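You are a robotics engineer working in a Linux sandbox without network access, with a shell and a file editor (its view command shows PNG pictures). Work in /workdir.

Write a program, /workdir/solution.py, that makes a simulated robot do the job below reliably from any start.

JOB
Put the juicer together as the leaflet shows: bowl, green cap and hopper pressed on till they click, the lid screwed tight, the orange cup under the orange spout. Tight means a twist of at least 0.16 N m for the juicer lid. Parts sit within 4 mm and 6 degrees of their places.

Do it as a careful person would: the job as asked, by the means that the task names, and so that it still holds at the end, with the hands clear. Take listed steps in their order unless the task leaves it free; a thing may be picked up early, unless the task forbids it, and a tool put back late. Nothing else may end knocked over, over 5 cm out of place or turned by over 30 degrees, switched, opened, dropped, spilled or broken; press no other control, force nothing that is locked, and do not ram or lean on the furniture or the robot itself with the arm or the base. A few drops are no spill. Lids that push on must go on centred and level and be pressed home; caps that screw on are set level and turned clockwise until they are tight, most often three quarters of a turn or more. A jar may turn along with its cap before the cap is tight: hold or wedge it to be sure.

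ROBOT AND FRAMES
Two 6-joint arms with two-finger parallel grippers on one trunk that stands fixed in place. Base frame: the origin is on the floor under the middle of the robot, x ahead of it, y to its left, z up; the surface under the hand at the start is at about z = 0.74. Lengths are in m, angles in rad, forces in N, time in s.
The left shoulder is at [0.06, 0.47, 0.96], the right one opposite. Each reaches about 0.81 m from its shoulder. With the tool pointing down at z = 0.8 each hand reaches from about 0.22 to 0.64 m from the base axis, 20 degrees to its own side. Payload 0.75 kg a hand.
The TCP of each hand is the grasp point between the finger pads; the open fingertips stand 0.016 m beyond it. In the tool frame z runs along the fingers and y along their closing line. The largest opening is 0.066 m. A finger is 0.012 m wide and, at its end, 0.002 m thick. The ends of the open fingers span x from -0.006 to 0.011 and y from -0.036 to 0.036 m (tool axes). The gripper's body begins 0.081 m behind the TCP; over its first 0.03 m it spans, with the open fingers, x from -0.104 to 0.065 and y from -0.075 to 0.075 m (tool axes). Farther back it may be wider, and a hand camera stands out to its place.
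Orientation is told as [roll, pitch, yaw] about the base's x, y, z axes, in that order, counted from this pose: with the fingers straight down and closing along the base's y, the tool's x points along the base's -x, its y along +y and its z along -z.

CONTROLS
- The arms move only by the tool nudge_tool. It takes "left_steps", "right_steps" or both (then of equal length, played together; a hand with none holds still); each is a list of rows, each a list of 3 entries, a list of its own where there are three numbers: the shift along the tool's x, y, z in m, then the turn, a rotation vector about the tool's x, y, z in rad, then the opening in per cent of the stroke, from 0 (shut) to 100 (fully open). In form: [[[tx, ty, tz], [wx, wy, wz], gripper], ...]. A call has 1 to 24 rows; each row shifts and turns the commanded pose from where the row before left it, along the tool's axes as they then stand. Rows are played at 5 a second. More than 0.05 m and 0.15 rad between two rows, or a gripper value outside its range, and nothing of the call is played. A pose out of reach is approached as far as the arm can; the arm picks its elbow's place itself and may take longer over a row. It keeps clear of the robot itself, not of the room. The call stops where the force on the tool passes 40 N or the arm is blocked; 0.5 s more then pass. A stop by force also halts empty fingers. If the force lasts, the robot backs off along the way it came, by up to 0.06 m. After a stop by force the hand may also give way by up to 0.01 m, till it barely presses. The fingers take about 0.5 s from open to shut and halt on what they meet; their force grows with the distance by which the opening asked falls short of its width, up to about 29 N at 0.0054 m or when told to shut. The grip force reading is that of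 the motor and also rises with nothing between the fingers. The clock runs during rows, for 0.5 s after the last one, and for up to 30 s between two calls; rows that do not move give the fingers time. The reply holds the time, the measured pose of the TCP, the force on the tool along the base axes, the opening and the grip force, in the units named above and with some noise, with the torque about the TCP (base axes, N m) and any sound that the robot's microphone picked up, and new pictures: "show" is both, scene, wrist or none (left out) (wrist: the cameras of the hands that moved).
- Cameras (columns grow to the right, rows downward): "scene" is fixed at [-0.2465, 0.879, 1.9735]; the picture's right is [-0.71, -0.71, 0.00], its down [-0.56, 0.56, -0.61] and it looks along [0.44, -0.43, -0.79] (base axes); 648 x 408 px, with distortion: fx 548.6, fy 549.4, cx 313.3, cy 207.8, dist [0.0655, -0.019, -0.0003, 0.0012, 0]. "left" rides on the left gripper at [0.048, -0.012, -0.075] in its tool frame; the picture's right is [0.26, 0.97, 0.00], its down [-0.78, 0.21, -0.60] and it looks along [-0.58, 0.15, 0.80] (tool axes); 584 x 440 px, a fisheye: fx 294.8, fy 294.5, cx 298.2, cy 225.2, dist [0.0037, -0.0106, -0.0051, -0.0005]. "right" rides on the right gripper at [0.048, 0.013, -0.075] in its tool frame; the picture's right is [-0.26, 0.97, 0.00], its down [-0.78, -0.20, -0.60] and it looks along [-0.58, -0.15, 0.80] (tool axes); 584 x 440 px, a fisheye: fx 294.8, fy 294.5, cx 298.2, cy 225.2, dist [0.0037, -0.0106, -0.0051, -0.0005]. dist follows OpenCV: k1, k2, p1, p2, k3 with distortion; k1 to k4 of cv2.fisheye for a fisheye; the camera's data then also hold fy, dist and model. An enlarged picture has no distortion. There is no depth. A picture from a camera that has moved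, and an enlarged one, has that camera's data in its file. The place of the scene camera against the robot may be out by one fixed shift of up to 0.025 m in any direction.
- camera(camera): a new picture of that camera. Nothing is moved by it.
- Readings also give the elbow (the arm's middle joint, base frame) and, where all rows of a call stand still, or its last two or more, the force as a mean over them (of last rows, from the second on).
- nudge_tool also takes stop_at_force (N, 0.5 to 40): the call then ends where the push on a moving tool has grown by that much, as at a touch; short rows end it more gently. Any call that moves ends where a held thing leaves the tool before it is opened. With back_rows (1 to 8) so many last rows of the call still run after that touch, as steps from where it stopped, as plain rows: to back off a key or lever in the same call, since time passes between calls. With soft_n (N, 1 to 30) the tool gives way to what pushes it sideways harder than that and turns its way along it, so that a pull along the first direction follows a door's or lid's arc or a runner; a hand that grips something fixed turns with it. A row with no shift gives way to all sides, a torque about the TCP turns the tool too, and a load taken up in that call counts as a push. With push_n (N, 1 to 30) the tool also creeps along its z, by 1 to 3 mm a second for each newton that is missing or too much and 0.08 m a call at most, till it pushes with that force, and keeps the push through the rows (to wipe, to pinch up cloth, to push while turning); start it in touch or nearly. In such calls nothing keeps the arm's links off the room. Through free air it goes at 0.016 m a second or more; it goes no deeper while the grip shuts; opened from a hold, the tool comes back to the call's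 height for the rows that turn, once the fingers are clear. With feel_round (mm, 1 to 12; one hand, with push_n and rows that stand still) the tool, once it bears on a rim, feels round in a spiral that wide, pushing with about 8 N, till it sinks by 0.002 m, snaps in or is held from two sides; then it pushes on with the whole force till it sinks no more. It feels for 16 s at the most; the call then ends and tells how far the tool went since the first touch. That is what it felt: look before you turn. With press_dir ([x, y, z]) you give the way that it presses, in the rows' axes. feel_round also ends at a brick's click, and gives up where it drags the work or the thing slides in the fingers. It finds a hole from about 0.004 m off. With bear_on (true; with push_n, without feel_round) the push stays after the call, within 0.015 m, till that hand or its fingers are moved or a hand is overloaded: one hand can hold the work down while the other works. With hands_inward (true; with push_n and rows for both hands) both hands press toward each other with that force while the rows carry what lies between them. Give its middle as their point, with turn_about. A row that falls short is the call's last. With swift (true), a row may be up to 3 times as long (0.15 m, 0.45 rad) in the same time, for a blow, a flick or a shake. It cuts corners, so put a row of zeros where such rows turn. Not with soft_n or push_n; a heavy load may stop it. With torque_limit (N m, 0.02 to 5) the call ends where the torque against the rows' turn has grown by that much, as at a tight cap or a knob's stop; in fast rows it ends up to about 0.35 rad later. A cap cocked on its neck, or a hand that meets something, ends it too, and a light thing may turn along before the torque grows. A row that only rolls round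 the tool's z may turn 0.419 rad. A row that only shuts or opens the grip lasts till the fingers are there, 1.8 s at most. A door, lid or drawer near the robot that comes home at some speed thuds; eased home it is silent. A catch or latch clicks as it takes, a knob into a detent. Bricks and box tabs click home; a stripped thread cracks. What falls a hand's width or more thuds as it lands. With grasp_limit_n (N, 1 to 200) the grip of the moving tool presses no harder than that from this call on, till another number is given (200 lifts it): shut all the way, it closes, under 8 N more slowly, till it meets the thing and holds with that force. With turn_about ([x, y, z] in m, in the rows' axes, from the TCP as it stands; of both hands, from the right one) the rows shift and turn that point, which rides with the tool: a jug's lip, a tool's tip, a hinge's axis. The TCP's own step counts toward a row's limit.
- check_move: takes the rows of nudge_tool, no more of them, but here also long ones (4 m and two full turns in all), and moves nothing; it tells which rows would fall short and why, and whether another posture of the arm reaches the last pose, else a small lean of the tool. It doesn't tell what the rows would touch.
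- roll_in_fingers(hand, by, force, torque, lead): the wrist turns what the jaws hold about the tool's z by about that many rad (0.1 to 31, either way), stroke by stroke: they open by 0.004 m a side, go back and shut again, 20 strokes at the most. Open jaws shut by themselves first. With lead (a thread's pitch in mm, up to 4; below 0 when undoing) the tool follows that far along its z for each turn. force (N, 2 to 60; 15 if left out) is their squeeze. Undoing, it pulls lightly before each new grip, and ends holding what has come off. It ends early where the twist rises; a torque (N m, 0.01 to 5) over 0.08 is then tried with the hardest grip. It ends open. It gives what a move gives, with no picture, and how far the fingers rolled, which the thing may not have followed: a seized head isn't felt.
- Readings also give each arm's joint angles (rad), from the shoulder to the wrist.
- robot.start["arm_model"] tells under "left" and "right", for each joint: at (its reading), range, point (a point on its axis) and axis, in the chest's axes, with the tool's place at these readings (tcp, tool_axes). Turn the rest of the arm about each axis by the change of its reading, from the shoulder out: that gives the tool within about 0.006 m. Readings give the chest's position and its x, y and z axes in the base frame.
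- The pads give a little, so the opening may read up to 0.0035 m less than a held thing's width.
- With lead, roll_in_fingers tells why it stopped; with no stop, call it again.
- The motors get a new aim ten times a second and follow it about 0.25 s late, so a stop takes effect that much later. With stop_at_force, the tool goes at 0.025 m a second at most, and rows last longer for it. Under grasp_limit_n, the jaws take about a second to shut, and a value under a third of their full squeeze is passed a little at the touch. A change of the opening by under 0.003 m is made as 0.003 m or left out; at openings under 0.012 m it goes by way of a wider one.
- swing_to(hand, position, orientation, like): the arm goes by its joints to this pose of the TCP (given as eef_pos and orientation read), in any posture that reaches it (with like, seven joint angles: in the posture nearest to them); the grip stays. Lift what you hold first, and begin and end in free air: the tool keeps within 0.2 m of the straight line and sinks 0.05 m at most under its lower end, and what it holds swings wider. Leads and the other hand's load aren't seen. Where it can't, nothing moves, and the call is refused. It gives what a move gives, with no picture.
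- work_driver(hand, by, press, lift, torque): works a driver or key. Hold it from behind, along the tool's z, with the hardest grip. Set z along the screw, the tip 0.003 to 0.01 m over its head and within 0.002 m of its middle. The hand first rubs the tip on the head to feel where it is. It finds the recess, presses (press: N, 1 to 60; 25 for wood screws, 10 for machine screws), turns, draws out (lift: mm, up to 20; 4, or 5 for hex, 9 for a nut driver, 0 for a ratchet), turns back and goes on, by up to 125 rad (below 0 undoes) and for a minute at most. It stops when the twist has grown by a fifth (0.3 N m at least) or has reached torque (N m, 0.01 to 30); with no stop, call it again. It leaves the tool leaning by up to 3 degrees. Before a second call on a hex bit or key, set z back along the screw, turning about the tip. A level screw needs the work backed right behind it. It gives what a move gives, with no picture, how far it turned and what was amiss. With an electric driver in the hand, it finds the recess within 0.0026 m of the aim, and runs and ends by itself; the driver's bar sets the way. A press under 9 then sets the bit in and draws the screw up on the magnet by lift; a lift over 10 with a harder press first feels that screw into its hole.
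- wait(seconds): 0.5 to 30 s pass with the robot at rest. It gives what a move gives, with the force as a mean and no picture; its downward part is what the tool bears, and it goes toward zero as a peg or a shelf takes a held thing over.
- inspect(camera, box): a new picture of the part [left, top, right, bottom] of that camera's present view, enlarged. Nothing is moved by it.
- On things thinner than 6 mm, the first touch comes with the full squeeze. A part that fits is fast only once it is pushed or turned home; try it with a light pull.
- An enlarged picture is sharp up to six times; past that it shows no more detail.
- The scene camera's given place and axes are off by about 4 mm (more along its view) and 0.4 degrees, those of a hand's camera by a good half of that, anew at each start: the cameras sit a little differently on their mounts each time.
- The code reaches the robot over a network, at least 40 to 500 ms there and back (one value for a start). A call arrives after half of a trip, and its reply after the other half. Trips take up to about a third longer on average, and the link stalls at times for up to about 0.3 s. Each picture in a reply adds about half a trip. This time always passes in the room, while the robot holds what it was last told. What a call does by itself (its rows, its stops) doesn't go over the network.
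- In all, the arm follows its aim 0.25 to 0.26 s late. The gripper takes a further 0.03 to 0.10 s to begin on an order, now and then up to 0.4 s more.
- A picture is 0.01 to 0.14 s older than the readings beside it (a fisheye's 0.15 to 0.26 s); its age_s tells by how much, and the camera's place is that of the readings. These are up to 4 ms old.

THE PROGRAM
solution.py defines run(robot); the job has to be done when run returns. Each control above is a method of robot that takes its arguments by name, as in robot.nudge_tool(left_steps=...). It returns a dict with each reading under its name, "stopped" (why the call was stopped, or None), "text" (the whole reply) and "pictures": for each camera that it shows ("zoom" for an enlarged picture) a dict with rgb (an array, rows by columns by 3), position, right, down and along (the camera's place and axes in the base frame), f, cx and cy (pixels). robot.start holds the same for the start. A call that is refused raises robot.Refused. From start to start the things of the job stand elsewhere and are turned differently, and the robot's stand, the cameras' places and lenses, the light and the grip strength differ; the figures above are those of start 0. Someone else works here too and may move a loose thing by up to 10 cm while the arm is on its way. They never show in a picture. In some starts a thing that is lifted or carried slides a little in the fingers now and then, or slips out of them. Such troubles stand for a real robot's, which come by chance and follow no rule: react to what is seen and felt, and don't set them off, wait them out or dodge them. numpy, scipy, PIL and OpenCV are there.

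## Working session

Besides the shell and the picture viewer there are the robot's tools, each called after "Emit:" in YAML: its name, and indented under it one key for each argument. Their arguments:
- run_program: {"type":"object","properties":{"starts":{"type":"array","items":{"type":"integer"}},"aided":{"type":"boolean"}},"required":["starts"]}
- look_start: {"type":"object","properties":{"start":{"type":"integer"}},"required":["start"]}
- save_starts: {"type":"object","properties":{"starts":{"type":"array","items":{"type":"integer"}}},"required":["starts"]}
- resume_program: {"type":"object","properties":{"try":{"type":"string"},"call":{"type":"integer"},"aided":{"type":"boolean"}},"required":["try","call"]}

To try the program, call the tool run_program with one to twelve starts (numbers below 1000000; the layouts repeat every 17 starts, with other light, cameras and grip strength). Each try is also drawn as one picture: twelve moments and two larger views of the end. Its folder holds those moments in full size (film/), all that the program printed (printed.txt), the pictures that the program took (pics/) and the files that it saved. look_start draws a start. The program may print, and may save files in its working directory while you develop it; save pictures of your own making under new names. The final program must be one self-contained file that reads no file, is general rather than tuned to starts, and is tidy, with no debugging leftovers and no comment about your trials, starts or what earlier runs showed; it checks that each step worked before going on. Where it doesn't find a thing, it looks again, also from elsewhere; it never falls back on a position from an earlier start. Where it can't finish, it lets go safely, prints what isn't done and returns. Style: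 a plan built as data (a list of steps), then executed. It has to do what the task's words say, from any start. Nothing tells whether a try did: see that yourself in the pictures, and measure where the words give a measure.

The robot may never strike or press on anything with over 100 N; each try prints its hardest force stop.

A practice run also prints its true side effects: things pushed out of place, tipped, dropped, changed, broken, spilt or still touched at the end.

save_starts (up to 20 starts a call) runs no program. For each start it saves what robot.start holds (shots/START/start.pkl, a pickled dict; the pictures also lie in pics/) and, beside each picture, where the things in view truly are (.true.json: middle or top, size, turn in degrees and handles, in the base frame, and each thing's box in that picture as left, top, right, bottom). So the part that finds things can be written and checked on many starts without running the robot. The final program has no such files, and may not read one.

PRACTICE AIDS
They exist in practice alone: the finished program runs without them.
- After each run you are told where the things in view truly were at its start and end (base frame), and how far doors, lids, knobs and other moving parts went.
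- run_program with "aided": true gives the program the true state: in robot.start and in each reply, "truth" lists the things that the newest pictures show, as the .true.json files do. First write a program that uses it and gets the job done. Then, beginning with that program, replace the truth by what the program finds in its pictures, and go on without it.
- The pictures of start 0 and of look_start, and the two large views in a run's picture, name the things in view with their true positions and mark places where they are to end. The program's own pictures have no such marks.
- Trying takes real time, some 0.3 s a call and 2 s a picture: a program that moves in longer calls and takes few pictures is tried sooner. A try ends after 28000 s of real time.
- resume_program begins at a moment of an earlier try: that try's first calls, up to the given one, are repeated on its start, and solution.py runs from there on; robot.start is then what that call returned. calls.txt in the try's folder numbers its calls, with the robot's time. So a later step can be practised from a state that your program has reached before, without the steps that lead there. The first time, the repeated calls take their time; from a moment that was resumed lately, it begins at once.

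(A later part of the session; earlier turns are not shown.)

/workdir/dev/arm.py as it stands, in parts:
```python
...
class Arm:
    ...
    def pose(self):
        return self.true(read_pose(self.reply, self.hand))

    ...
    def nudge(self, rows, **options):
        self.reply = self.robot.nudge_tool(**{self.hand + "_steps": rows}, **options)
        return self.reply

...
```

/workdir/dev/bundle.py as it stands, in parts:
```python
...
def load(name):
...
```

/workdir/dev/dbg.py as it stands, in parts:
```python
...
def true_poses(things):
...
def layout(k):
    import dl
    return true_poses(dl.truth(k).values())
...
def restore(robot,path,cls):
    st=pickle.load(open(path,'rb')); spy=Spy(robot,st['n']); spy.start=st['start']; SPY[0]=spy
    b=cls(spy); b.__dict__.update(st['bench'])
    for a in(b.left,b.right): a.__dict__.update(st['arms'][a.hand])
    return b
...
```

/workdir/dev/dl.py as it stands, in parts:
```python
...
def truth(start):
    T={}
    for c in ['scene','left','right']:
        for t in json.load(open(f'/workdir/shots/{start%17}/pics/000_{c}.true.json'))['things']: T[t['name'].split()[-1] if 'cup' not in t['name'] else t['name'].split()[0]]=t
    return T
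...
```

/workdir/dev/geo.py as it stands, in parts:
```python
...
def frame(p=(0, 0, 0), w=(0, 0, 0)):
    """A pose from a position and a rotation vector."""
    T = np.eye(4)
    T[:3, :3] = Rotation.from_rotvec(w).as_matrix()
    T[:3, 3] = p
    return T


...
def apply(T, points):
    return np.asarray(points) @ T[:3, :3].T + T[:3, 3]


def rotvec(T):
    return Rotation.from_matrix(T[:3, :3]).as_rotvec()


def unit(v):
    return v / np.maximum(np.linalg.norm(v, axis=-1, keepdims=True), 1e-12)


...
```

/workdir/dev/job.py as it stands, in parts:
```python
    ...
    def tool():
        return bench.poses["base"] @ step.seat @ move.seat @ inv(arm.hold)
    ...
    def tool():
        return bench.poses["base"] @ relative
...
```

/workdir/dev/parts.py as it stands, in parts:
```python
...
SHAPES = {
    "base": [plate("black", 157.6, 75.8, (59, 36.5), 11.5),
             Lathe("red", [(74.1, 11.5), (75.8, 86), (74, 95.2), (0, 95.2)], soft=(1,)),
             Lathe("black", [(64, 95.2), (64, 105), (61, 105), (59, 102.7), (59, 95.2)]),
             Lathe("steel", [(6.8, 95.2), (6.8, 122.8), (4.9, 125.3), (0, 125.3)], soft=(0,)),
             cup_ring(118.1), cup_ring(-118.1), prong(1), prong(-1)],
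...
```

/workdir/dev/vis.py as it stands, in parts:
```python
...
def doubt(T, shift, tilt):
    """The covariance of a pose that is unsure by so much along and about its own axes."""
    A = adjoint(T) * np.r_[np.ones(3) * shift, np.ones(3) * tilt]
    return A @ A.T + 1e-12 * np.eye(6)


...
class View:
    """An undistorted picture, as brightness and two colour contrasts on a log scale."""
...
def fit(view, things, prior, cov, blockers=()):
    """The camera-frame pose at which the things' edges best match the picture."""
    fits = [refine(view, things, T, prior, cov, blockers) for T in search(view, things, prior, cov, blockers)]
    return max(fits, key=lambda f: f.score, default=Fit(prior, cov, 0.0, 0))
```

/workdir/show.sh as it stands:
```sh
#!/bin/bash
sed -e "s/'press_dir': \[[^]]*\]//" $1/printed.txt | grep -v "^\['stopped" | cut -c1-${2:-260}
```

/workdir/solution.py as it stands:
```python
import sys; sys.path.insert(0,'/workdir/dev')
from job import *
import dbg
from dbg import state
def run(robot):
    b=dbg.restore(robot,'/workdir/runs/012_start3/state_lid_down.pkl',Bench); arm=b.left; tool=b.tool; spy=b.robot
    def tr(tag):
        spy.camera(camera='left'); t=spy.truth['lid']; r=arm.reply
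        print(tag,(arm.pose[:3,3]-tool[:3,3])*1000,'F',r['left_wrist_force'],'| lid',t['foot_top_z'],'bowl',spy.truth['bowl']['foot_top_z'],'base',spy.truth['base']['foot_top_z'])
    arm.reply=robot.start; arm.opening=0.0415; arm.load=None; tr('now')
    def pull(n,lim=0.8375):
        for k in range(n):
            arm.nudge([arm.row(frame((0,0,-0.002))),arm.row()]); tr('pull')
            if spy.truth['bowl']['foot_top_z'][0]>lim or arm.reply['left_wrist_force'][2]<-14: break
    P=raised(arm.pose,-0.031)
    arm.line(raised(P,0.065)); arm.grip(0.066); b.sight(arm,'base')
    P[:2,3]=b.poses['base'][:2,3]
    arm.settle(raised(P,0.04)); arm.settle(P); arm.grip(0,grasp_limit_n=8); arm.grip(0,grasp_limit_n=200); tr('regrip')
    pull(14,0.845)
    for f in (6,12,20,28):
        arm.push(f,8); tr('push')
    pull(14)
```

```bash
cd /workdir; for r in 013 014 015; do echo == $r; sed -n 5,40p runs/${r}_start3/solution.py | cut -c1-220; ./show.sh runs/${r}_start3 170 | head -24; done; sed -n 228,246p runs/016_start3/calls.txt | tr '\n' ';'
```

```text
== 013
def run(robot):
    b=dbg.restore(robot,'/workdir/runs/012_start3/state_lid_down.pkl',Bench); arm=b.left; tool=b.tool; spy=b.robot
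    def tr(tag):
        spy.camera(camera='left'); t=spy.truth['lid']; r=arm.reply
        print(tag,'q5',round(arm.angles[5],2),(arm.pose[:3,3]-tool[:3,3])*1000,'F',r['left_wrist_force'],'T',r['left_wrist_torque'],'w',arm.width,'| lid',t['centre'],t['yaw'],t['tilt'],t['foot_top_z'],'base',spy.truth['b
    axis=arm.hold[:3,3]; print(axis*1000, arm.hold[:3,2])
    for stroke in range(4):
        while arm.angles[5]<2.2:
            r=arm.nudge([arm.row(turn(0.12))]*6,push_n=4,torque_limit=0.3,turn_about=[axis[0],axis[1],0]); tr('turn')
            if r['stopped']: 
                r=arm.nudge([arm.row(turn(0.03))]*6,push_n=4,torque_limit=0.3,turn_about=[axis[0],axis[1],0]); tr('turn')
                arm.grip(0.06); tr('open'); return
        arm.grip(0.06); tr('open')
        arm.nudge([arm.row(turn(-0.4))]*12); tr('back')
        arm.grip(0); tr('shut')
[ 1.2  1.3 92.1] [-0.  0. -1.]
turn q5 0.73 [1.  0.3 3.5] F [7.7, -0.3, 1.7] T [-0.01, 0.75, 0.06] w 0.044 | lid [0.335, 0.299, 0.941] 30.0 0 [0.888, 0.993] base -5.0
turn q5 1.45 [0.6 0.2 2.9] F [3.3, 0.6, -0.9] T [-0.36, -0.67, 0.11] w 0.044 | lid [0.335, 0.299, 0.94] -11.0 0 [0.888, 0.993] base -5.0
turn q5 2.17 [0.3 0.6 2.1] F [4.7, 0.5, -0.2] T [-0.54, -0.36, 0.03] w 0.044 | lid [0.335, 0.299, 0.939] -53.0 0 [0.887, 0.992] base -5.0
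turn q5 2.9 [0.3 1.1 1.4] F [3.5, -0.1, 1.0] T [-0.24, -0.09, 0.04] w 0.044 | lid [0.335, 0.299, 0.939] -94.0 0 [0.886, 0.991] base -5.0
open q5 2.9 [-0.4  0.7  1.2] F [1.6, 0.4, 1.2] T [-0.07, -0.12, 0.0] w 0.0599 | lid [0.335, 0.299, 0.939] -94.0 0 [0.886, 0.991] base -5.0
back q5 -1.88 [-2.3  0.7  0.3] F [0.7, -1.1, 1.0] T [0.05, 0.0, -0.01] w 0.0599 | lid [0.335, 0.299, 0.939] -94.0 0 [0.886, 0.991] base -5.0
   [244 t=322.3] nudge_tool {} heard: pop
shut q5 -1.89 [-0.4  0.8 -0.1] F [2.1, -0.1, 0.4] T [-0.26, -0.49, 0.03] w 0.044 | lid [0.334, 0.299, 0.939] -93.0 0 [0.886, 0.991] base -5.0
turn q5 -1.2 [-0.8  1.  -0.5] F [-1.5, 2.1, 0.1] T [-0.42, -0.63, 0.17] w 0.044 | lid [0.334, 0.299, 0.938] -133.0 0 [0.885, 0.991] base -5.0
   [248 t=326.0] nudge_tool {'push_n': 4, 'torque_limit': 0.3, 'turn_about': [np.float64(0.0011605900378135192), np.float64(0.001250331273928991), 0]} stopped in row 5 (l
turn q5 -0.84 [-1.   0.7 -1.8] F [0.4, -0.7, -0.1] T [-0.16, 0.01, -0.3] w 0.044 | lid [0.334, 0.299, 0.938] -148.0 0 [0.885, 0.99] base -5.0
   [250 t=327.7] nudge_tool {'push_n': 4, 'torque_limit': 0.3, 'turn_about': [np.float64(0.0011605900378135192), np.float64(0.001250331273928991), 0]} stopped in row 5 (l
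turn q5 -0.81 [-0.6  0.7 -2. ] F [-2.0, 0.0, 0.3] T [-0.14, -0.22, 0.03] w 0.044 | lid [0.335, 0.299, 0.938] -149.0 0 [0.885, 0.99] base -5.0
open q5 -0.81 [-0.6  0.7 -1.9] F [-0.9, 0.8, -1.2] T [-0.08, -0.11, 0.03] w 0.0599 | lid [0.335, 0.299, 0.938] -149.0 0 [0.885, 0.99] base -5.0
== 014
def run(robot):
    b=dbg.restore(robot,'/workdir/runs/012_start3/state_lid_down.pkl',Bench); arm=b.left; tool=b.tool; spy=b.robot
    def tr(tag):
        spy.camera(camera='left'); t=spy.truth['lid']; r=arm.reply
        print(tag,'q5',round(arm.angles[5],2),(arm.pose[:3,3]-tool[:3,3])*1000,'F',r['left_wrist_force'],'T',r['left_wrist_torque'],'| lid',t['yaw'],t['tilt'],t['foot_top_z'],'bowl',spy.truth['bowl']['foot_top_z'],spy.tr
    axis=[float(a) for a in arm.hold[:3,3]]
    arm.reply=robot.start; tr('now')
    for f in (10,20,28):
        arm.push(f,6); tr('push')
    for k in range(3):
        r=arm.nudge([arm.row(turn(0.08))]*12,push_n=6,soft_n=3,torque_limit=0.3,turn_about=[axis[0],axis[1],0]); tr('turn')
        if r['stopped']: break
    for k in range(8):
        r=arm.nudge([arm.row(turn(0.03)),arm.row(),arm.row()]); tr('creep'); print(r['left_mean force'])
    arm.grip(0.06); tr('open')
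now q5 -1.89 [-0.3  0.8 -0. ] F [1.1, -0.4, -0.3] T [-0.26, -0.48, 0.0] | lid -93.0 0 [0.886, 0.991] bowl [0.835, 0.895] -5.0 [0.863, 0.885]
push q5 -1.9 [-0.2  1.  -0.4] F [0.1, 1.2, 11.5] T [0.14, -0.19, -0.02] | lid -93.0 0 [0.886, 0.991] bowl [0.835, 0.895] -5.0 [0.863, 0.885]
push q5 -1.89 [-0.5  1.2 -0.9] F [1.6, 0.8, 23.4] T [0.28, 0.42, -0.1] | lid -93.0 0 [0.886, 0.991] bowl [0.835, 0.895] -5.0 [0.863, 0.885]
push q5 -1.89 [-0.5  1.  -2.6] F [-1.8, 3.5, 29.7] T [0.27, 0.45, -0.09] | lid -92.0 0 [0.886, 0.991] bowl [0.835, 0.895] -5.0 [0.863, 0.885]
turn q5 -0.97 [-0.7  1.  -3.5] F [-0.4, 4.2, 14.1] T [0.0, -0.07, 0.32] | lid -145.0 0 [0.885, 0.99] bowl [0.835, 0.895] -7.0 [0.863, 0.885]
   [241 t=333.6] nudge_tool {'push_n': 6, 'soft_n': 3, 'torque_limit': 0.3, 'turn_about': [0.0011605900378135192, 0.001250331273928991, 0]} stopped in row 4 (left hand): 
turn q5 -0.82 [-2.2  0.5 -3.9] F [-0.8, -0.1, 0.1] T [-0.19, 0.01, -0.19] | lid -148.0 0 [0.885, 0.99] bowl [0.835, 0.895] -5.0 [0.863, 0.885]
creep q5 -0.81 [-2.1  0.5 -3.9] F [2.9, -1.3, 5.8] T [0.25, 0.29, 0.18] | lid -149.0 0 [0.885, 0.99] bowl [0.835, 0.895] -5.0 [0.863, 0.885]
[2.46, -1.49, 5.01]
creep q5 -0.79 [-2.   0.6 -3.9] F [1.6, -1.4, 5.1] T [0.15, 0.24, 0.22] | lid -150.0 0 [0.885, 0.99] bowl [0.835, 0.895] -7.0 [0.863, 0.885]
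[2.55, -1.65, 4.88]
creep q5 -0.78 [-2.1  0.6 -4. ] F [-1.7, -0.8, 6.3] T [0.26, 0.01, 0.61] | lid -150.0 0 [0.885, 0.99] bowl [0.835, 0.895] -7.0 [0.863, 0.885]
[-1.52, -1.26, 4.45]
creep q5 -0.77 [-2.2  0.7 -3.9] F [-2.8, -1.3, 2.1] T [0.09, 0.02, 0.86] | lid -150.0 0 [0.885, 0.99] bowl [0.835, 0.895] -7.0 [0.863, 0.885]
[-2.88, 0.09, 2.38]
creep q5 -0.74 [-2.4  0.6 -3.9] F [-4.2, 0.6, 0.7] T [0.03, -0.07, 0.85] | lid -150.0 0 [0.885, 0.99] bowl [0.835, 0.895] -7.0 [0.863, 0.885]
[-4.39, 1.04, 1.47]
creep q5 -0.71 [-3.   0.6 -3.8] F [-4.3, 1.3, 2.9] T [0.08, -0.07, 0.8] | lid -150.0 0 [0.885, 0.99] bowl [0.835, 0.895] -7.0 [0.863, 0.885]
[-5.05, 1.09, 2.58]
creep q5 -0.68 [-3.2  0.6 -3.8] F [-2.8, 0.2, 5.2] T [0.02, 0.05, 0.82] | lid -150.0 0 [0.885, 0.99] bowl [0.835, 0.895] -7.0 [0.863, 0.885]
[-4.3, 1.43, 5.15]
creep q5 -0.65 [-3.5  0.6 -3.8] F [-5.1, 1.2, 5.0] T [0.05, 0.05, 0.75] | lid -150.0 0 [0.885, 0.991] bowl [0.835, 0.895] -7.0 [0.863, 0.885]
[-5.78, 1.68, 5.23]
open q5 -0.59 [-3.2  0.9 -3.7] F [-1.3, 0.1, 0.3] T [0.03, 0.13, -0.01] | lid -150.0 0 [0.885, 0.99] bowl [0.835, 0.895] -7.0 [0.863, 0.885]
== 015
def run(robot):
    b=dbg.restore(robot,'/workdir/runs/012_start3/state_lid_down.pkl',Bench); arm=b.left; tool=b.tool; spy=b.robot
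    def tr(tag):
        spy.camera(camera='left'); t=spy.truth['lid']; r=arm.reply
        print(tag,(arm.pose[:3,3]-tool[:3,3])*1000,'F',r['left_wrist_force'],'| lid',t['foot_top_z'],'bowl',spy.truth['bowl']['foot_top_z'],'base',spy.truth['base']['foot_top_z'])
    arm.reply=robot.start; tr('now')
    for k in range(9):
        arm.nudge([arm.row(frame((0,0,-0.002))),arm.row()]); tr('pull')
    for f in (6,12,20,28):
        arm.push(f,8); tr('push')
now [-0.3  0.8 -0. ] F [1.1, -0.4, -0.3] | lid [0.886, 0.991] bowl [0.835, 0.895] base [0.74, 0.865]
pull [-0.4  0.9  0.1] F [0.7, 0.3, -3.6] | lid [0.886, 0.991] bowl [0.835, 0.895] base [0.74, 0.865]
pull [-0.6  1.1  0.3] F [1.4, -1.3, -5.8] | lid [0.886, 0.992] bowl [0.835, 0.896] base [0.74, 0.865]
pull [-0.3  1.6  1.9] F [1.8, -2.0, -0.8] | lid [0.887, 0.994] bowl [0.836, 0.898] base [0.74, 0.865]
pull [-0.5  1.7  2.3] F [1.7, -1.3, -5.3] | lid [0.887, 0.994] bowl [0.836, 0.898] base [0.74, 0.865]
pull [-0.8  2.6  3.7] F [-0.3, 0.3, -8.2] | lid [0.889, 0.996] bowl [0.837, 0.9] base [0.74, 0.865]
pull [-0.9  2.7  4.1] F [2.0, -0.2, -9.9] | lid [0.889, 0.996] bowl [0.837, 0.9] base [0.74, 0.865]
pull [-1.   2.5  7.1] F [0.2, 0.3, -10.8] | lid [0.892, 0.999] bowl [0.84, 0.903] base [0.74, 0.865]
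pull [-0.8  2.2  8.1] F [1.3, -0.6, -10.2] | lid [0.893, 1.0] bowl [0.841, 0.904] base [0.74, 0.865]
pull [-0.4  2.2  9.2] F [1.6, -1.6, -10.8] | lid [0.894, 1.001] bowl [0.843, 0.905] base [0.74, 0.865]
push [-0.   0.5  1.1] F [3.1, -0.7, 12.1] | lid [0.887, 0.992] bowl [0.836, 0.896] base [0.74, 0.865]
push [0.3 0.4 1. ] F [3.7, -2.0, 15.2] | lid [0.887, 0.992] bowl [0.836, 0.896] base [0.74, 0.865]
push [ 0.8  0.5 -0.6] F [1.2, 0.6, 22.8] | lid [0.886, 0.991] bowl [0.835, 0.895] base [0.74, 0.865]
push [ 0.7  0.3 -1.9] F [-0.9, 3.4, 30.4] | lid [0.886, 0.991] bowl [0.835, 0.895] base [0.74, 0.865]
228 303.2 s nudge_tool;229 304.2 s nudge_tool;230 305.3 s nudge_tool;231 308.1 s nudge_tool;232 310.3 s nudge_tool;233 310.4 s camera;234 312.4 s nudge_tool;235 312.5 s camera;236 314.4 s nudge_tool;237 314.5 s camera;238 316.4 s nudge_tool;239 316.5 s camera;240 317.6 s nudge_tool;241 317.8 s camera;242 318.9 s nudge_tool;243 319.0 s camera;244 320.1 s nudge_tool;245 320.2 s camera;246 321.3 s nudge_tool;
```

```bash
cd /workdir; cat > solution.py <<'EOF'
import sys; sys.path.insert(0,'/workdir/dev')
from job import *
import dbg
from dbg import state
def run(robot):
    b=dbg.restore(robot,'/workdir/runs/012_start3/state_lid_down.pkl',Bench); arm=b.left; tool=b.tool; spy=b.robot
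    def tr(tag):
        spy.camera(camera='left'); t=spy.truth['lid']; r=arm.reply
        print(tag,(arm.pose[:3,3]-tool[:3,3])*1000,'F',r['left_mean force'],'| bowl',spy.truth['bowl']['foot_top_z'],'base',spy.truth['base']['foot_top_z'],spy.truth['base']['centre'][:2])
    arm.reply=robot.start
    for k in range(12):
        r=arm.nudge([arm.row(frame(arm.pose[1,:3]*0.001)),arm.row(),arm.row()]); tr('side')
        if r.get('heard'): break
EOF
```

```text
(no output)
```

Emit:
resume_program:
  try: "016_start3"
  call: 238
  aided: true

```text
start 3: the program ran to its end; ended at 334 s after 24 calls; force stops 0; side effects: jc lid is still touched; picture: runs/019_start3/film.png
truly, at the start (base frame, m): juicer base middle [0.346, 0.349, 0.802], turned -4.0 degrees; juice cup middle [0.363, -0.088, 0.779], turned 126.0 degrees; pulp cup middle [0.238, -0.048, 0.779], turned 116.0 degrees; wiper frame middle [0.433, 0.764, 0.775], turned 45.0 degrees; juicer strainer middle [0.409, 0.091, 0.782], turned 107.0 degrees; juicer auger middle [0.282, 0.175, 0.787], turned -178.0 degrees; food pusher middle [0.383, 0.203, 0.786], turned 29.0 degrees; juicer bowl middle [0.255, 0.634, 0.77], turned 94.0 degrees; drip stop cap middle [0.452, 0.201, 0.751], turned -76.0 degrees; juicer lid middle [0.496, 0.551, 0.792], turned 107.0 degrees; juicer hopper middle [0.567, -0.096, 0.758], turned -133.0 degrees
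truly, at the end (base frame, m): juicer base middle [0.335, 0.299, 0.803], turned -5.0 degrees; juice cup middle [0.452, 0.287, 0.792], turned 62.0 degrees; pulp cup middle [0.217, 0.31, 0.792], turned 100.0 degrees; wiper frame middle [0.336, 0.301, 0.876], turned -22.0 degrees; juicer strainer middle [0.335, 0.299, 0.883], turned 123.0 degrees; juicer auger middle [0.335, 0.299, 0.892], turned 132.0 degrees; food pusher middle [0.382, 0.199, 0.786], turned 29.0 degrees; juicer bowl middle [0.339, 0.312, 0.866], turned -5.0 degrees; drip stop cap middle [0.427, 0.292, 0.875], turned -37.0 degrees; juicer lid middle [0.335, 0.301, 0.939], turned -95.0 degrees; juicer hopper middle [0.567, -0.096, 0.758], turned -133.0 degrees; juicer leaflet middle [0.721, 0.245, 0.873], turned -88.0 degrees
side [0.7 1.3 1.4] F [3.93, -2.04, 3.47] | bowl [0.835, 0.895] base [0.74, 0.865] [0.335, 0.299]
side [0.7 1.4 1.3] F [4.73, -4.14, 6.19] | bowl [0.835, 0.895] base [0.74, 0.865] [0.335, 0.299]
side [0.7 1.5 1.3] F [6.24, -6.18, 7.6] | bowl [0.835, 0.895] base [0.74, 0.865] [0.335, 0.299]
side [0.7 1.5 1.3] F [7.5, -7.8, 8.75] | bowl [0.835, 0.895] base [0.74, 0.865] [0.335, 0.299]
side [0.7 1.6 1.3] F [8.66, -9.05, 8.58] | bowl [0.835, 0.895] base [0.74, 0.865] [0.335, 0.299]
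side [0.5 1.8 1.3] F [8.4, -9.83, 7.73] | bowl [0.835, 0.895] base [0.74, 0.865] [0.335, 0.299]
side [0.5 2.  1.3] F [8.41, -9.72, 8.09] | bowl [0.835, 0.895] base [0.74, 0.865] [0.335, 0.299]
side [0.7 2.4 1.6] F [6.74, -10.6, 7.87] | bowl [0.835, 0.896] base [0.74, 0.865] [0.335, 0.299]
side [0.6 2.6 1.7] F [9.14, -10.81, 7.64] | bowl [0.835, 0.896] base [0.74, 0.866] [0.335, 0.299]
side [0.5 3.1 1.7] F [8.81, -11.5, 7.57] | bowl [0.835, 0.896] base [0.74, 0.866] [0.335, 0.299]
side [0.4 3.3 1.8] F [10.95, -11.5, 7.43] | bowl [0.835, 0.896] base [0.74, 0.866] [0.335, 0.299]
side [0.7 4.  1.9] F [9.94, -11.97, 6.81] | bowl [0.835, 0.896] base [0.74, 0.866] [0.335, 0.299]
```

```bash
cd /workdir; cp -r dev /tmp/dev_backup_1; cat runs/012_start3/solution.py; cat runs/008_start17/solution.py; python3 - <<'EOF'
import pickle
d=pickle.load(open('/workdir/runs/008_start17/survey.pkl','rb'))
print(type(d), d.keys() if hasattr(d,'keys') else len(d))
o=d['out']; print(len(o), o[0].keys(), o[0]['pics'][0].keys(), o[0]['pics'][0]['rgb'].shape, o[0]['pics'][0]['f'])
print(d['start'].keys())
EOF
sed -n 1,12p runs/016_start3/printed.txt | cut -c1-100 >/dev/null; grep -h -o "stopped in row.*" runs/01*/printed.txt | cut -c1-260 | sort | uniq | head
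```

```text
import sys; sys.path.insert(0,'/workdir/dev')
from job import *
import dbg
from dbg import state
def run(robot):
    b=dbg.restore(robot,'/workdir/runs/010_start3/state_bowl_offered.pkl',Bench); arm=b.left; tool=b.tool; spy=b.robot
    for st in PLAN[2:8]:
        if st.part!='bowl':
            dbg.snapshot(b,st.part)
            move,spot=plan_route(b,st,1.5); print(move.cost,move.arm.hand,spot)
            pick(b,move,st.part); arm=move.arm
            tool=offer(b,move,st)
            state(arm,tool,'offered'); b.move=(move.grasp,move.seat); b.tool=tool
            dbg.snapshot(b,st.part+'_offered')
        lower(arm,tool); state(arm,tool,'down')
        if st.fastening=='screw':
            dbg.snapshot(b,'lid_down'); spy.camera(camera='left'); print('   truth',spy.truth.get(st.part)); return
        let_go(b,arm); b.fitted[st.part]=st.seat
        b.sight(arm,'base')
        print('   truth',spy.truth.get(st.part))
        if st.fastening=='click':
            press(b,st.part); b.sight(arm,'base')
            print('   truth',spy.truth.get(st.part))
import sys; sys.path.insert(0,'/workdir/dev')
from arm import *
import pickle
def run(robot):
    L,R=Arm(robot,'left'),Arm(robot,'right'); out=[]
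    def survey():
        pics=[robot.inspect(camera='scene',box=[0,0,648,408])['pictures']['zoom']]
        out.append(dict(pics=pics,q={a.hand:a.angles for a in(L,R)}))
    for k,az in enumerate((-1.5,1.5)):
        for A,s in((L,1),(R,-1)):
            A.line(raised(A.pose,max(0,1.08-A.pose[2,3])))
            T=frame(A.linkage.shoulder*[1,1,0]+[0,0,1.1],(0,0,az*s))@frame((0.25,0,0))@DOWN
            A.swing(A.solve(T))
        survey()
    pickle.dump(dict(out=out,start={k:v for k,v in robot.start.items()}),open('survey.pkl','wb'))
    rng=np.random.default_rng(int(robot.start['left_eef_pos'][0]*1e4))
    for k in range(3):
        d=rng.uniform(0.3,0.55); az=rng.uniform(-0.9,0.2)
        T=frame(L.linkage.shoulder*[1,1,0]+[0,0,rng.uniform(0.93,0.98)],(0,0,az))@frame((d,0,0),(0,0,rng.uniform(-1,1)))@DOWN
        L.swing(L.solve(raised(T,0.03))); 
        for j in range(3):
            T2=frame(rng.normal(0,0.004,3))@T; es=[]
            for i in range(3):
                L.line(T2); es.append(np.round((L.pose[:3,3]-T2[:3,3])*1000,1).tolist())
            if 0: print(round(d,2),es)
            L.log[-1]['es']=es
    pickle.dump(L.log,open('fr.pkl','wb'))
<class 'dict'> dict_keys(['out', 'start'])
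2 dict_keys(['pics', 'q']) dict_keys(['position', 'right', 'down', 'along', 'f', 'cx', 'cy', 'age_s', 'rgb']) (411, 648, 3) 464.6
dict_keys(['stopped', 'text', 't', 'left_eef_pos', 'left_orientation', 'left_wrist_force', 'left_wrist_torque', 'left_gripper_width', 'left_finger_force', 'left_joint angles', 'left_elbow', 'right_eef_pos', 'right_orientation', 'right_wrist_force', 'right_wrist_torque', 'right_gripper_width', 'right_finger_force', 'right_joint angles', 'right_elbow', 'chest position', 'chest axes', 'truth', 'pictures', 'arm_model'])
stopped in row 2 (left hand): the force on the tool passed its limit at 40 N (the readings are from after the stop); the commanded pose is now the measured one
stopped in row 3 (left hand): the force on the tool passed its limit at 57 N (the readings are from after the stop); the commanded pose is now the measured one
stopped in row 4 (left hand): the force on the tool changed by as much as was asked; the commanded pose now lies on the row's line, as far along as the tool got
stopped in row 4 (left hand): the torque grew by the amount asked; the commanded pose is now the measured one
stopped in row 5 (left hand): the force on the tool passed its limit at 42 N (the readings are from after the stop); the commanded pose is now the measured one
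stopped in row 5 (left hand): the torque grew by the amount asked; the commanded pose is now the measured one
```

```bash
cd /workdir; python3 - <<'EOF'
import pickle,cv2,numpy as np,glob
ims=[]
for s in (17,18,19,22,23,24):
    d=pickle.load(open(f'runs/008_start{s}/survey.pkl','rb'))
    ims.append(cv2.resize(d['out'][0]['pics'][0]['rgb'][...,::-1],(648,410)))
cv2.imwrite('v/sv.jpg',np.vstack([np.hstack(ims[k:k+2]) for k in (0,2,4)]),[1,92])
EOF
```

```text
(no output)
```

View /workdir/v/sv.jpg

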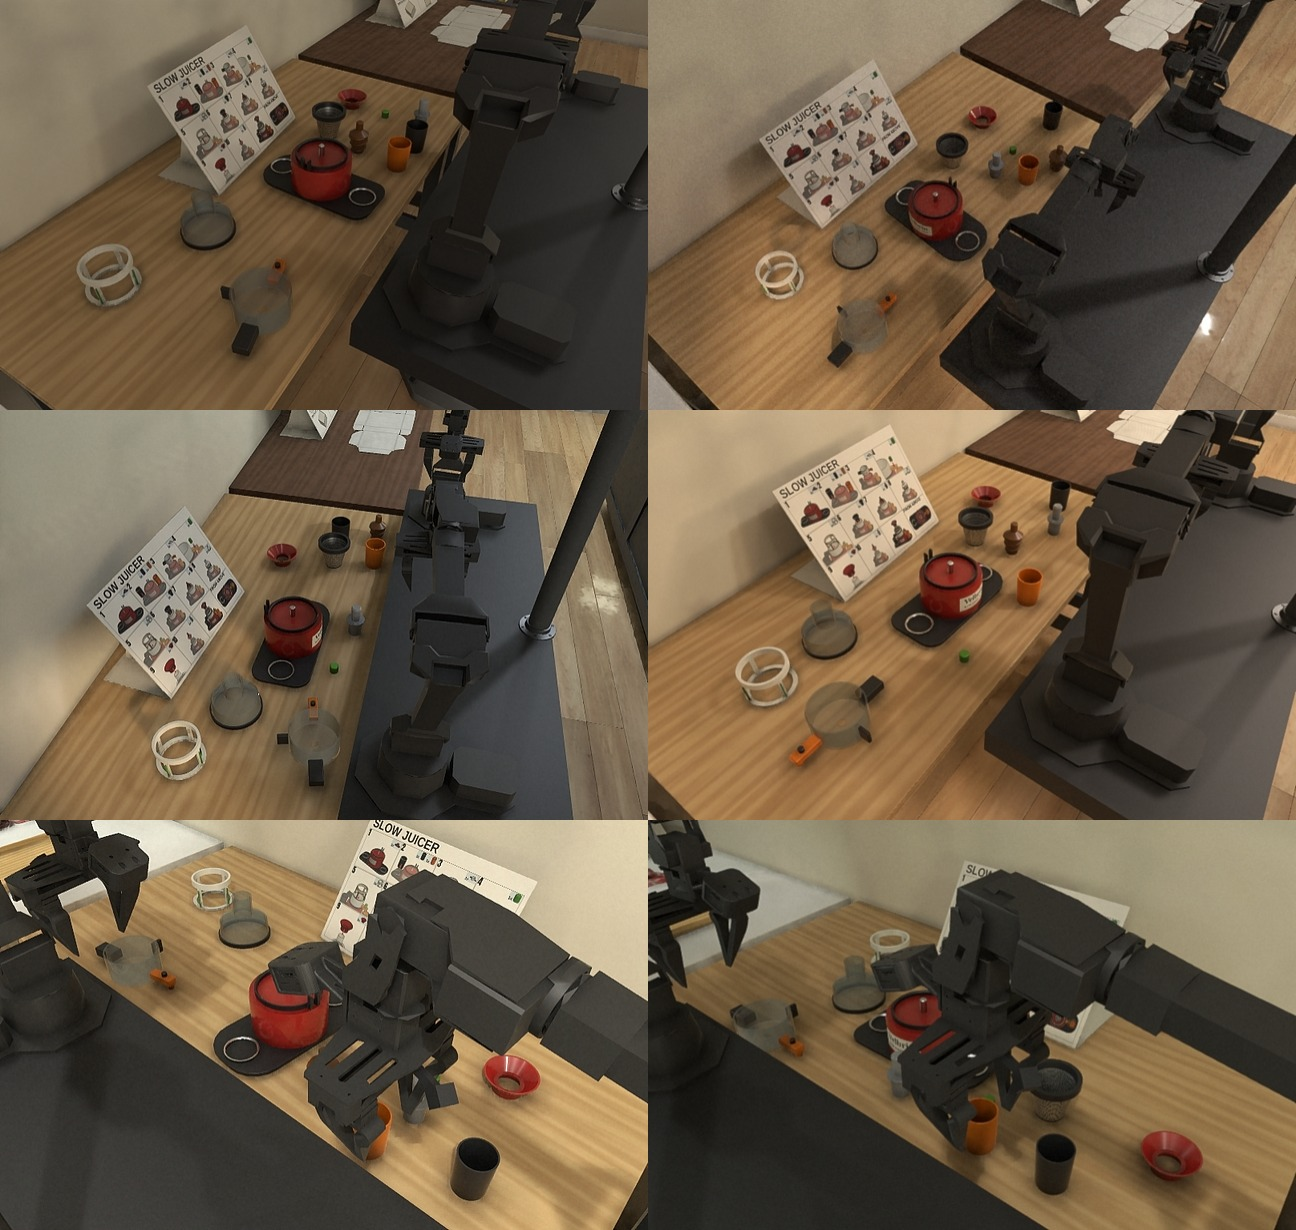

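```bash
cd /workdir/dev; cat > colours.py <<'EOF'
import pickle, glob, sys
import dbg
from bench import *
import vis
def paints_seen(eye, rays, things):
    depth=np.full(len(rays),np.inf); paint=np.full(len(rays),'',object)
    for solids,pose in things:
        back=inv(pose); e=apply(back,eye); r=rays@pose[:3,:3]
        for s in solids:
            t=s.hit(e,r); m=t<depth; depth[m]=t[m]; paint[m]=s.paint
    return depth,paint
out=[]
for s in (17,18,19,22,23,24,25,26,27,28,29):
    d=pickle.load(open(f'/workdir/runs/008_start{s}/survey.pkl','rb'))
    P=dbg.layout(s); P.update(dbg.true_poses(d['start']['truth']))
    best=None
    for k,o in enumerate(d['out']):
        v=View(o['pics'][0]); eye=inv(v.pose)
        things=[(SHAPES[n],T) for n,T in P.items() if n!='leaflet']
        f=vis.fit(v,things,eye,doubt(np.eye(4),0.015,0.008))
        C=inv(f.pose); dd=inv(v.pose)@C
        print(s,k,len(P),'cam',np.round(v.pose[:3,3],2).tolist(),'f',round(v.f),'score %.2f'%f.score,'shift',(C[:3,3]-v.pose[:3,3])*1000,np.degrees(rotvec(dd)), 'leaflet',np.round(P['leaflet'][:3,3]*1000) if 'leaflet' in P else None)
        out.append(dict(start=s,k=k,pic=o['pics'][0],cam=C,score=f.score,poses=P,q=o['q']))
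pickle.dump(out,open('/workdir/v/scenes.pkl','wb'))
EOF
OMP_NUM_THREADS=1 python3 colours.py
```

```text
17 0 11 cam [0.0, 1.01, 1.49] f 465 score 0.68 shift [ -0.3  11.6 -12.5] [-0.2  0.1 -0.1] leaflet None
17 1 11 cam [0.0, 1.01, 1.49] f 465 score 0.61 shift [  0.2  11.9 -12.1] [-0.2  0.1 -0.1] leaflet None
18 0 11 cam [-0.13, 0.93, 1.93] f 517 score 0.68 shift [-11.2  -6.2  -0.1] [ 0.1  0.1 -0.4] leaflet None
18 1 11 cam [-0.13, 0.93, 1.93] f 517 score 0.68 shift [-10.9  -6.1   0. ] [ 0.1  0.1 -0.4] leaflet None
19 0 12 cam [0.11, 1.06, 1.78] f 532 score 0.75 shift [  3.  -16.5  -6.5] [-0.1 -0.  -0. ] leaflet [706. 141. 740.]
19 1 12 cam [0.11, 1.06, 1.78] f 532 score 0.75 shift [  2.9 -16.5  -6.3] [-0.1 -0.  -0. ] leaflet [706. 141. 740.]
22 0 11 cam [-0.02, 0.96, 1.54] f 460 score 0.69 shift [-11.1  -0.   -5.6] [-0.2  0.1  0.1] leaflet None
22 1 11 cam [-0.02, 0.96, 1.54] f 460 score 0.63 shift [-11.3  -0.2  -6.3] [-0.2  0.1  0.1] leaflet None
23 0 12 cam [-0.18, -0.38, 1.48] f 558 score 0.59 shift [-10.5   5.6 -11.2] [ 0.1  0.3 -0.1] leaflet [743. 151. 740.]
23 1 12 cam [-0.18, -0.38, 1.48] f 558 score 0.71 shift [-11.3   6.7 -10.2] [ 0.1  0.3 -0.1] leaflet [743. 151. 740.]
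24 0 11 cam [-0.22, -0.41, 1.47] f 558 score 0.54 shift [ -2.8 -12.3  -6.9] [0.2 0.3 0.5] leaflet None
24 1 11 cam [-0.22, -0.41, 1.47] f 558 score 0.62 shift [ -3.9 -11.2  -5.9] [0.2 0.4 0.5] leaflet None
25 0 11 cam [-0.02, -0.41, 2.04] f 558 score 0.73 shift [14.8  2.4 -6.8] [0.1 0.7 0.1] leaflet None
25 1 11 cam [-0.02, -0.41, 2.04] f 558 score 0.72 shift [15.   2.9 -7. ] [0.  0.7 0.1] leaflet None
26 0 11 cam [0.0, -0.68, 1.92] f 558 score 0.69 shift [-9.5 -4.6  0.8] [-0.1 -0.1  0.1] leaflet None
26 1 11 cam [0.0, -0.68, 1.92] f 558 score 0.69 shift [-9.7 -4.5  1.1] [-0.1 -0.1  0.1] leaflet None
27 0 11 cam [0.12, -0.56, 1.62] f 441 score 0.71 shift [-6.8 16.2 -9.5] [-0.1  0.1  0.2] leaflet None
27 1 11 cam [0.12, -0.56, 1.62] f 441 score 0.71 shift [-6.7 16.4 -9.5] [-0.1  0.1  0.2] leaflet None
28 0 12 cam [0.07, 0.97, 1.69] f 465 score 0.75 shift [ 6.4  0.7 -5. ] [-0.1  0.2  0.2] leaflet [767. 276. 740.]
28 1 12 cam [0.07, 0.97, 1.69] f 465 score 0.75 shift [ 6.1  0.2 -4.5] [-0.1  0.2  0.2] leaflet [767. 276. 740.]
29 0 11 cam [0.18, 0.9, 1.6] f 439 score 0.72 shift [ 14.4  -9.3 -12.6] [-0.3 -0.4 -0.1] leaflet None
29 1 11 cam [0.18, 0.9, 1.6] f 439 score 0.72 shift [ 14.1  -9.3 -12.4] [-0.3 -0.4 -0.1] leaflet None
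```

```bash
cd /workdir/dev; cat > colours2.py <<'EOF'
import pickle, dbg
from bench import *
from collections import defaultdict
def paints_seen(eye, rays, things):
    depth=np.full(len(rays),np.inf); paint=np.full(len(rays),'',object)
    for name,pose in things:
        back=inv(pose); e=apply(back,eye); r=rays@pose[:3,:3]
        near=np.flatnonzero(np.linalg.norm(np.cross(unit(r),e),axis=1)<max(s.radius for s in SHAPES[name]))
        for s in SHAPES[name]:
            t=s.hit(e,r[near]); m=t<depth[near]; depth[near[m]]=t[m]; paint[near[m]]=s.paint+':'+name
    return depth,paint
S=pickle.load(open('/workdir/v/scenes.pkl','rb'))
best={}
for s in S:
    if s['start'] not in best or s['score']>best[s['start']]['score']: best[s['start']]=s
D=defaultdict(list)
for s in best.values():
    p=s['pic']; rgb=cv2.GaussianBlur(p['rgb'].astype(np.float32),(0,0),0.6); H,W=rgb.shape[:2]; C=s['cam']
    u,v=np.meshgrid(np.arange(W),np.arange(H)); rays=np.c_[(u.ravel()-p['cx'])/p['f'],(v.ravel()-p['cy'])/p['f'],np.ones(H*W)]@C[:3,:3].T
    depth,paint=paints_seen(C[:3,3],rays,list(s['poses'].items()))
    G=C[:3,3]+rays*((0.74-C[2,3])/rays[:,2:]); on=(G[:,0]>0.28)&(G[:,0]<0.66)&(G[:,1]>-0.35)&(G[:,1]<0.85)
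    px=rgb.reshape(-1,3); cand=px[on]; warm=(cand[:,0]>1.25*cand[:,2])
    wood=np.median(cand[warm],0); print(s['start'],wood,np.median(cand,0))
    l=np.log(px/wood+0.15); F=np.c_[l.mean(1),l[:,0]-l[:,2],l[:,1]-(l[:,0]+l[:,2])/2]
    paint[on&(paint=='')]='wood'
    for k in set(paint)-{''}:
        m=(paint==k).reshape(H,W).astype(np.uint8); e=cv2.erode(m,np.ones((2,2),np.uint8)) 
        if e.sum()>3: f=F[e.ravel()>0]; D[k].append(f[np.random.permutation(len(f))[:(3000 if k=='wood' else 300)]])
np.set_printoptions(precision=2)
for k in sorted(D):
    f=np.vstack(D[k]); med=np.array([np.median(x,0) for x in D[k]]); q=np.percentile(f,[16,50,84],axis=0)
    print(f'{k:18s} n={len(f):6d} med',q[1],'spread',(q[2]-q[0])/2,'between',med.std(0))
pickle.dump(dict(D),open('/workdir/v/colours.pkl','wb'))
import matplotlib; matplotlib.use('Agg'); import matplotlib.pyplot as plt
fig,ax=plt.subplots(1,2,figsize=(14,7))
col=dict(wood='tan',black='k',red='r',orange='orange',green='g',white='c',grey='b',brown='saddlebrown',glass='m',mesh='y',steel='gray',paper='lime')
for k in sorted(D,key=lambda k:k!='wood'):
    f=np.vstack(D[k]); f=f[np.random.permutation(len(f))[:(5000 if k=='wood' else 500)]]
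    ax[0].scatter(f[:,1],f[:,0],s=2,c=col[k.split(':')[0]]); ax[1].scatter(f[:,1],f[:,2],s=2,c=col[k.split(':')[0]])
plt.tight_layout(); plt.savefig('/workdir/v/col.png',dpi=80)
EOF
OMP_NUM_THREADS=1 python3 colours2.py
```

```text
17 [101.9  77.2  50.2] [101.6  77.   50.2]
18 [121.5  92.2  62.4] [120.6  91.7  62.2]
19 [122.6  99.2  68.6] [122.   98.7  68.7]
22 [143.3 103.8  64.8] [143.3 103.8  64.8]
23 [161.  125.9  82.3] [156.9 122.4  80.9]
24 [115.4  89.4  57.9] [109.9  84.5  55.9]
25 [119.6  89.7  57.9] [119.2  89.4  57.8]
26 [118.7  88.6  56.8] [118.1  88.2  56.7]
27 [117.5  86.8  54. ] [117.3  86.7  54. ]
28 [122.9 100.5  72.1] [120.5  98.6  71.1]
29 [113.6  86.8  58.8] [112.   85.8  58.4]
black:base         n=  3300 med [-0.77 -0.24 -0.06] spread [0.18 0.18 0.05] between [0.07 0.04 0.01]
black:bowl         n=  2302 med [-0.68 -0.23 -0.02] spread [0.15 0.19 0.03] between [0.11 0.14 0.02]
black:lid          n=  1529 med [-0.91  0.08  0.02] spread [0.3  0.15 0.04] between [0.1  0.07 0.02]
black:pulp cup     n=  3255 med [-1.05 -0.04 -0.  ] spread [0.44 0.14 0.03] between [0.23 0.07 0.01]
black:strainer     n=  3253 med [-0.7  -0.25 -0.03] spread [0.22 0.15 0.02] between [0.07 0.06 0.01]
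brown:auger        n=  3149 med [-0.46  0.29 -0.  ] spread [0.3  0.23 0.05] between [0.13 0.05 0.01]
glass:bowl         n=  3300 med [-0.03 -0.21 -0.01] spread [0.12 0.08 0.01] between [0.07 0.05 0.01]
glass:lid          n=  3300 med [-0.05 -0.27 -0.01] spread [0.11 0.08 0.01] between [0.07 0.03 0.01]
green:cap          n=   762 med [-0.28  0.03  0.51] spread [0.34 0.2  0.09] between [0.19 0.11 0.03]
grey:pusher        n=  3110 med [-0.05 -0.41 -0.05] spread [0.23 0.12 0.01] between [0.13 0.06 0.01]
mesh:strainer      n=  3300 med [-0.42 -0.31 -0.03] spread [0.27 0.19 0.03] between [0.13 0.12 0.01]
orange:bowl        n=  1375 med [-0.21  0.79  0.07] spread [0.16 0.18 0.05] between [0.11 0.12 0.03]
orange:juice cup   n=  3300 med [-0.54  1.18  0.17] spread [0.35 0.35 0.12] between [0.15 0.1  0.05]
paper:leaflet      n=   900 med [ 0.51 -0.42 -0.05] spread [0.32 0.11 0.01] between [0.04 0.02 0.  ]
red:base           n=  3300 med [-0.46  0.57 -0.37] spread [0.23 0.24 0.08] between [0.06 0.09 0.03]
red:hopper         n=  3300 med [-0.44  0.43 -0.32] spread [0.33 0.31 0.13] between [0.06 0.23 0.09]
steel:base         n=  2072 med [-0.43 -0.28 -0.06] spread [0.52 0.36 0.13] between [0.18 0.04 0.02]
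white:wiper        n=  3300 med [ 0.46 -0.36 -0.03] spread [0.22 0.07 0.01] between [0.09 0.03 0.  ]
wood               n= 33000 med [ 0.19 -0.    0.01] spread [0.13 0.05 0.01] between [0.01 0.02 0.01]Traceback (most recent call last):
  File "/workdir/dev/colours2.py", line 34, in <module>
    import matplotlib; matplotlib.use('Agg'); import matplotlib.pyplot as plt
    ^^^^^^^^^^^^^^^^^
ModuleNotFoundError: No module named 'matplotlib'
```

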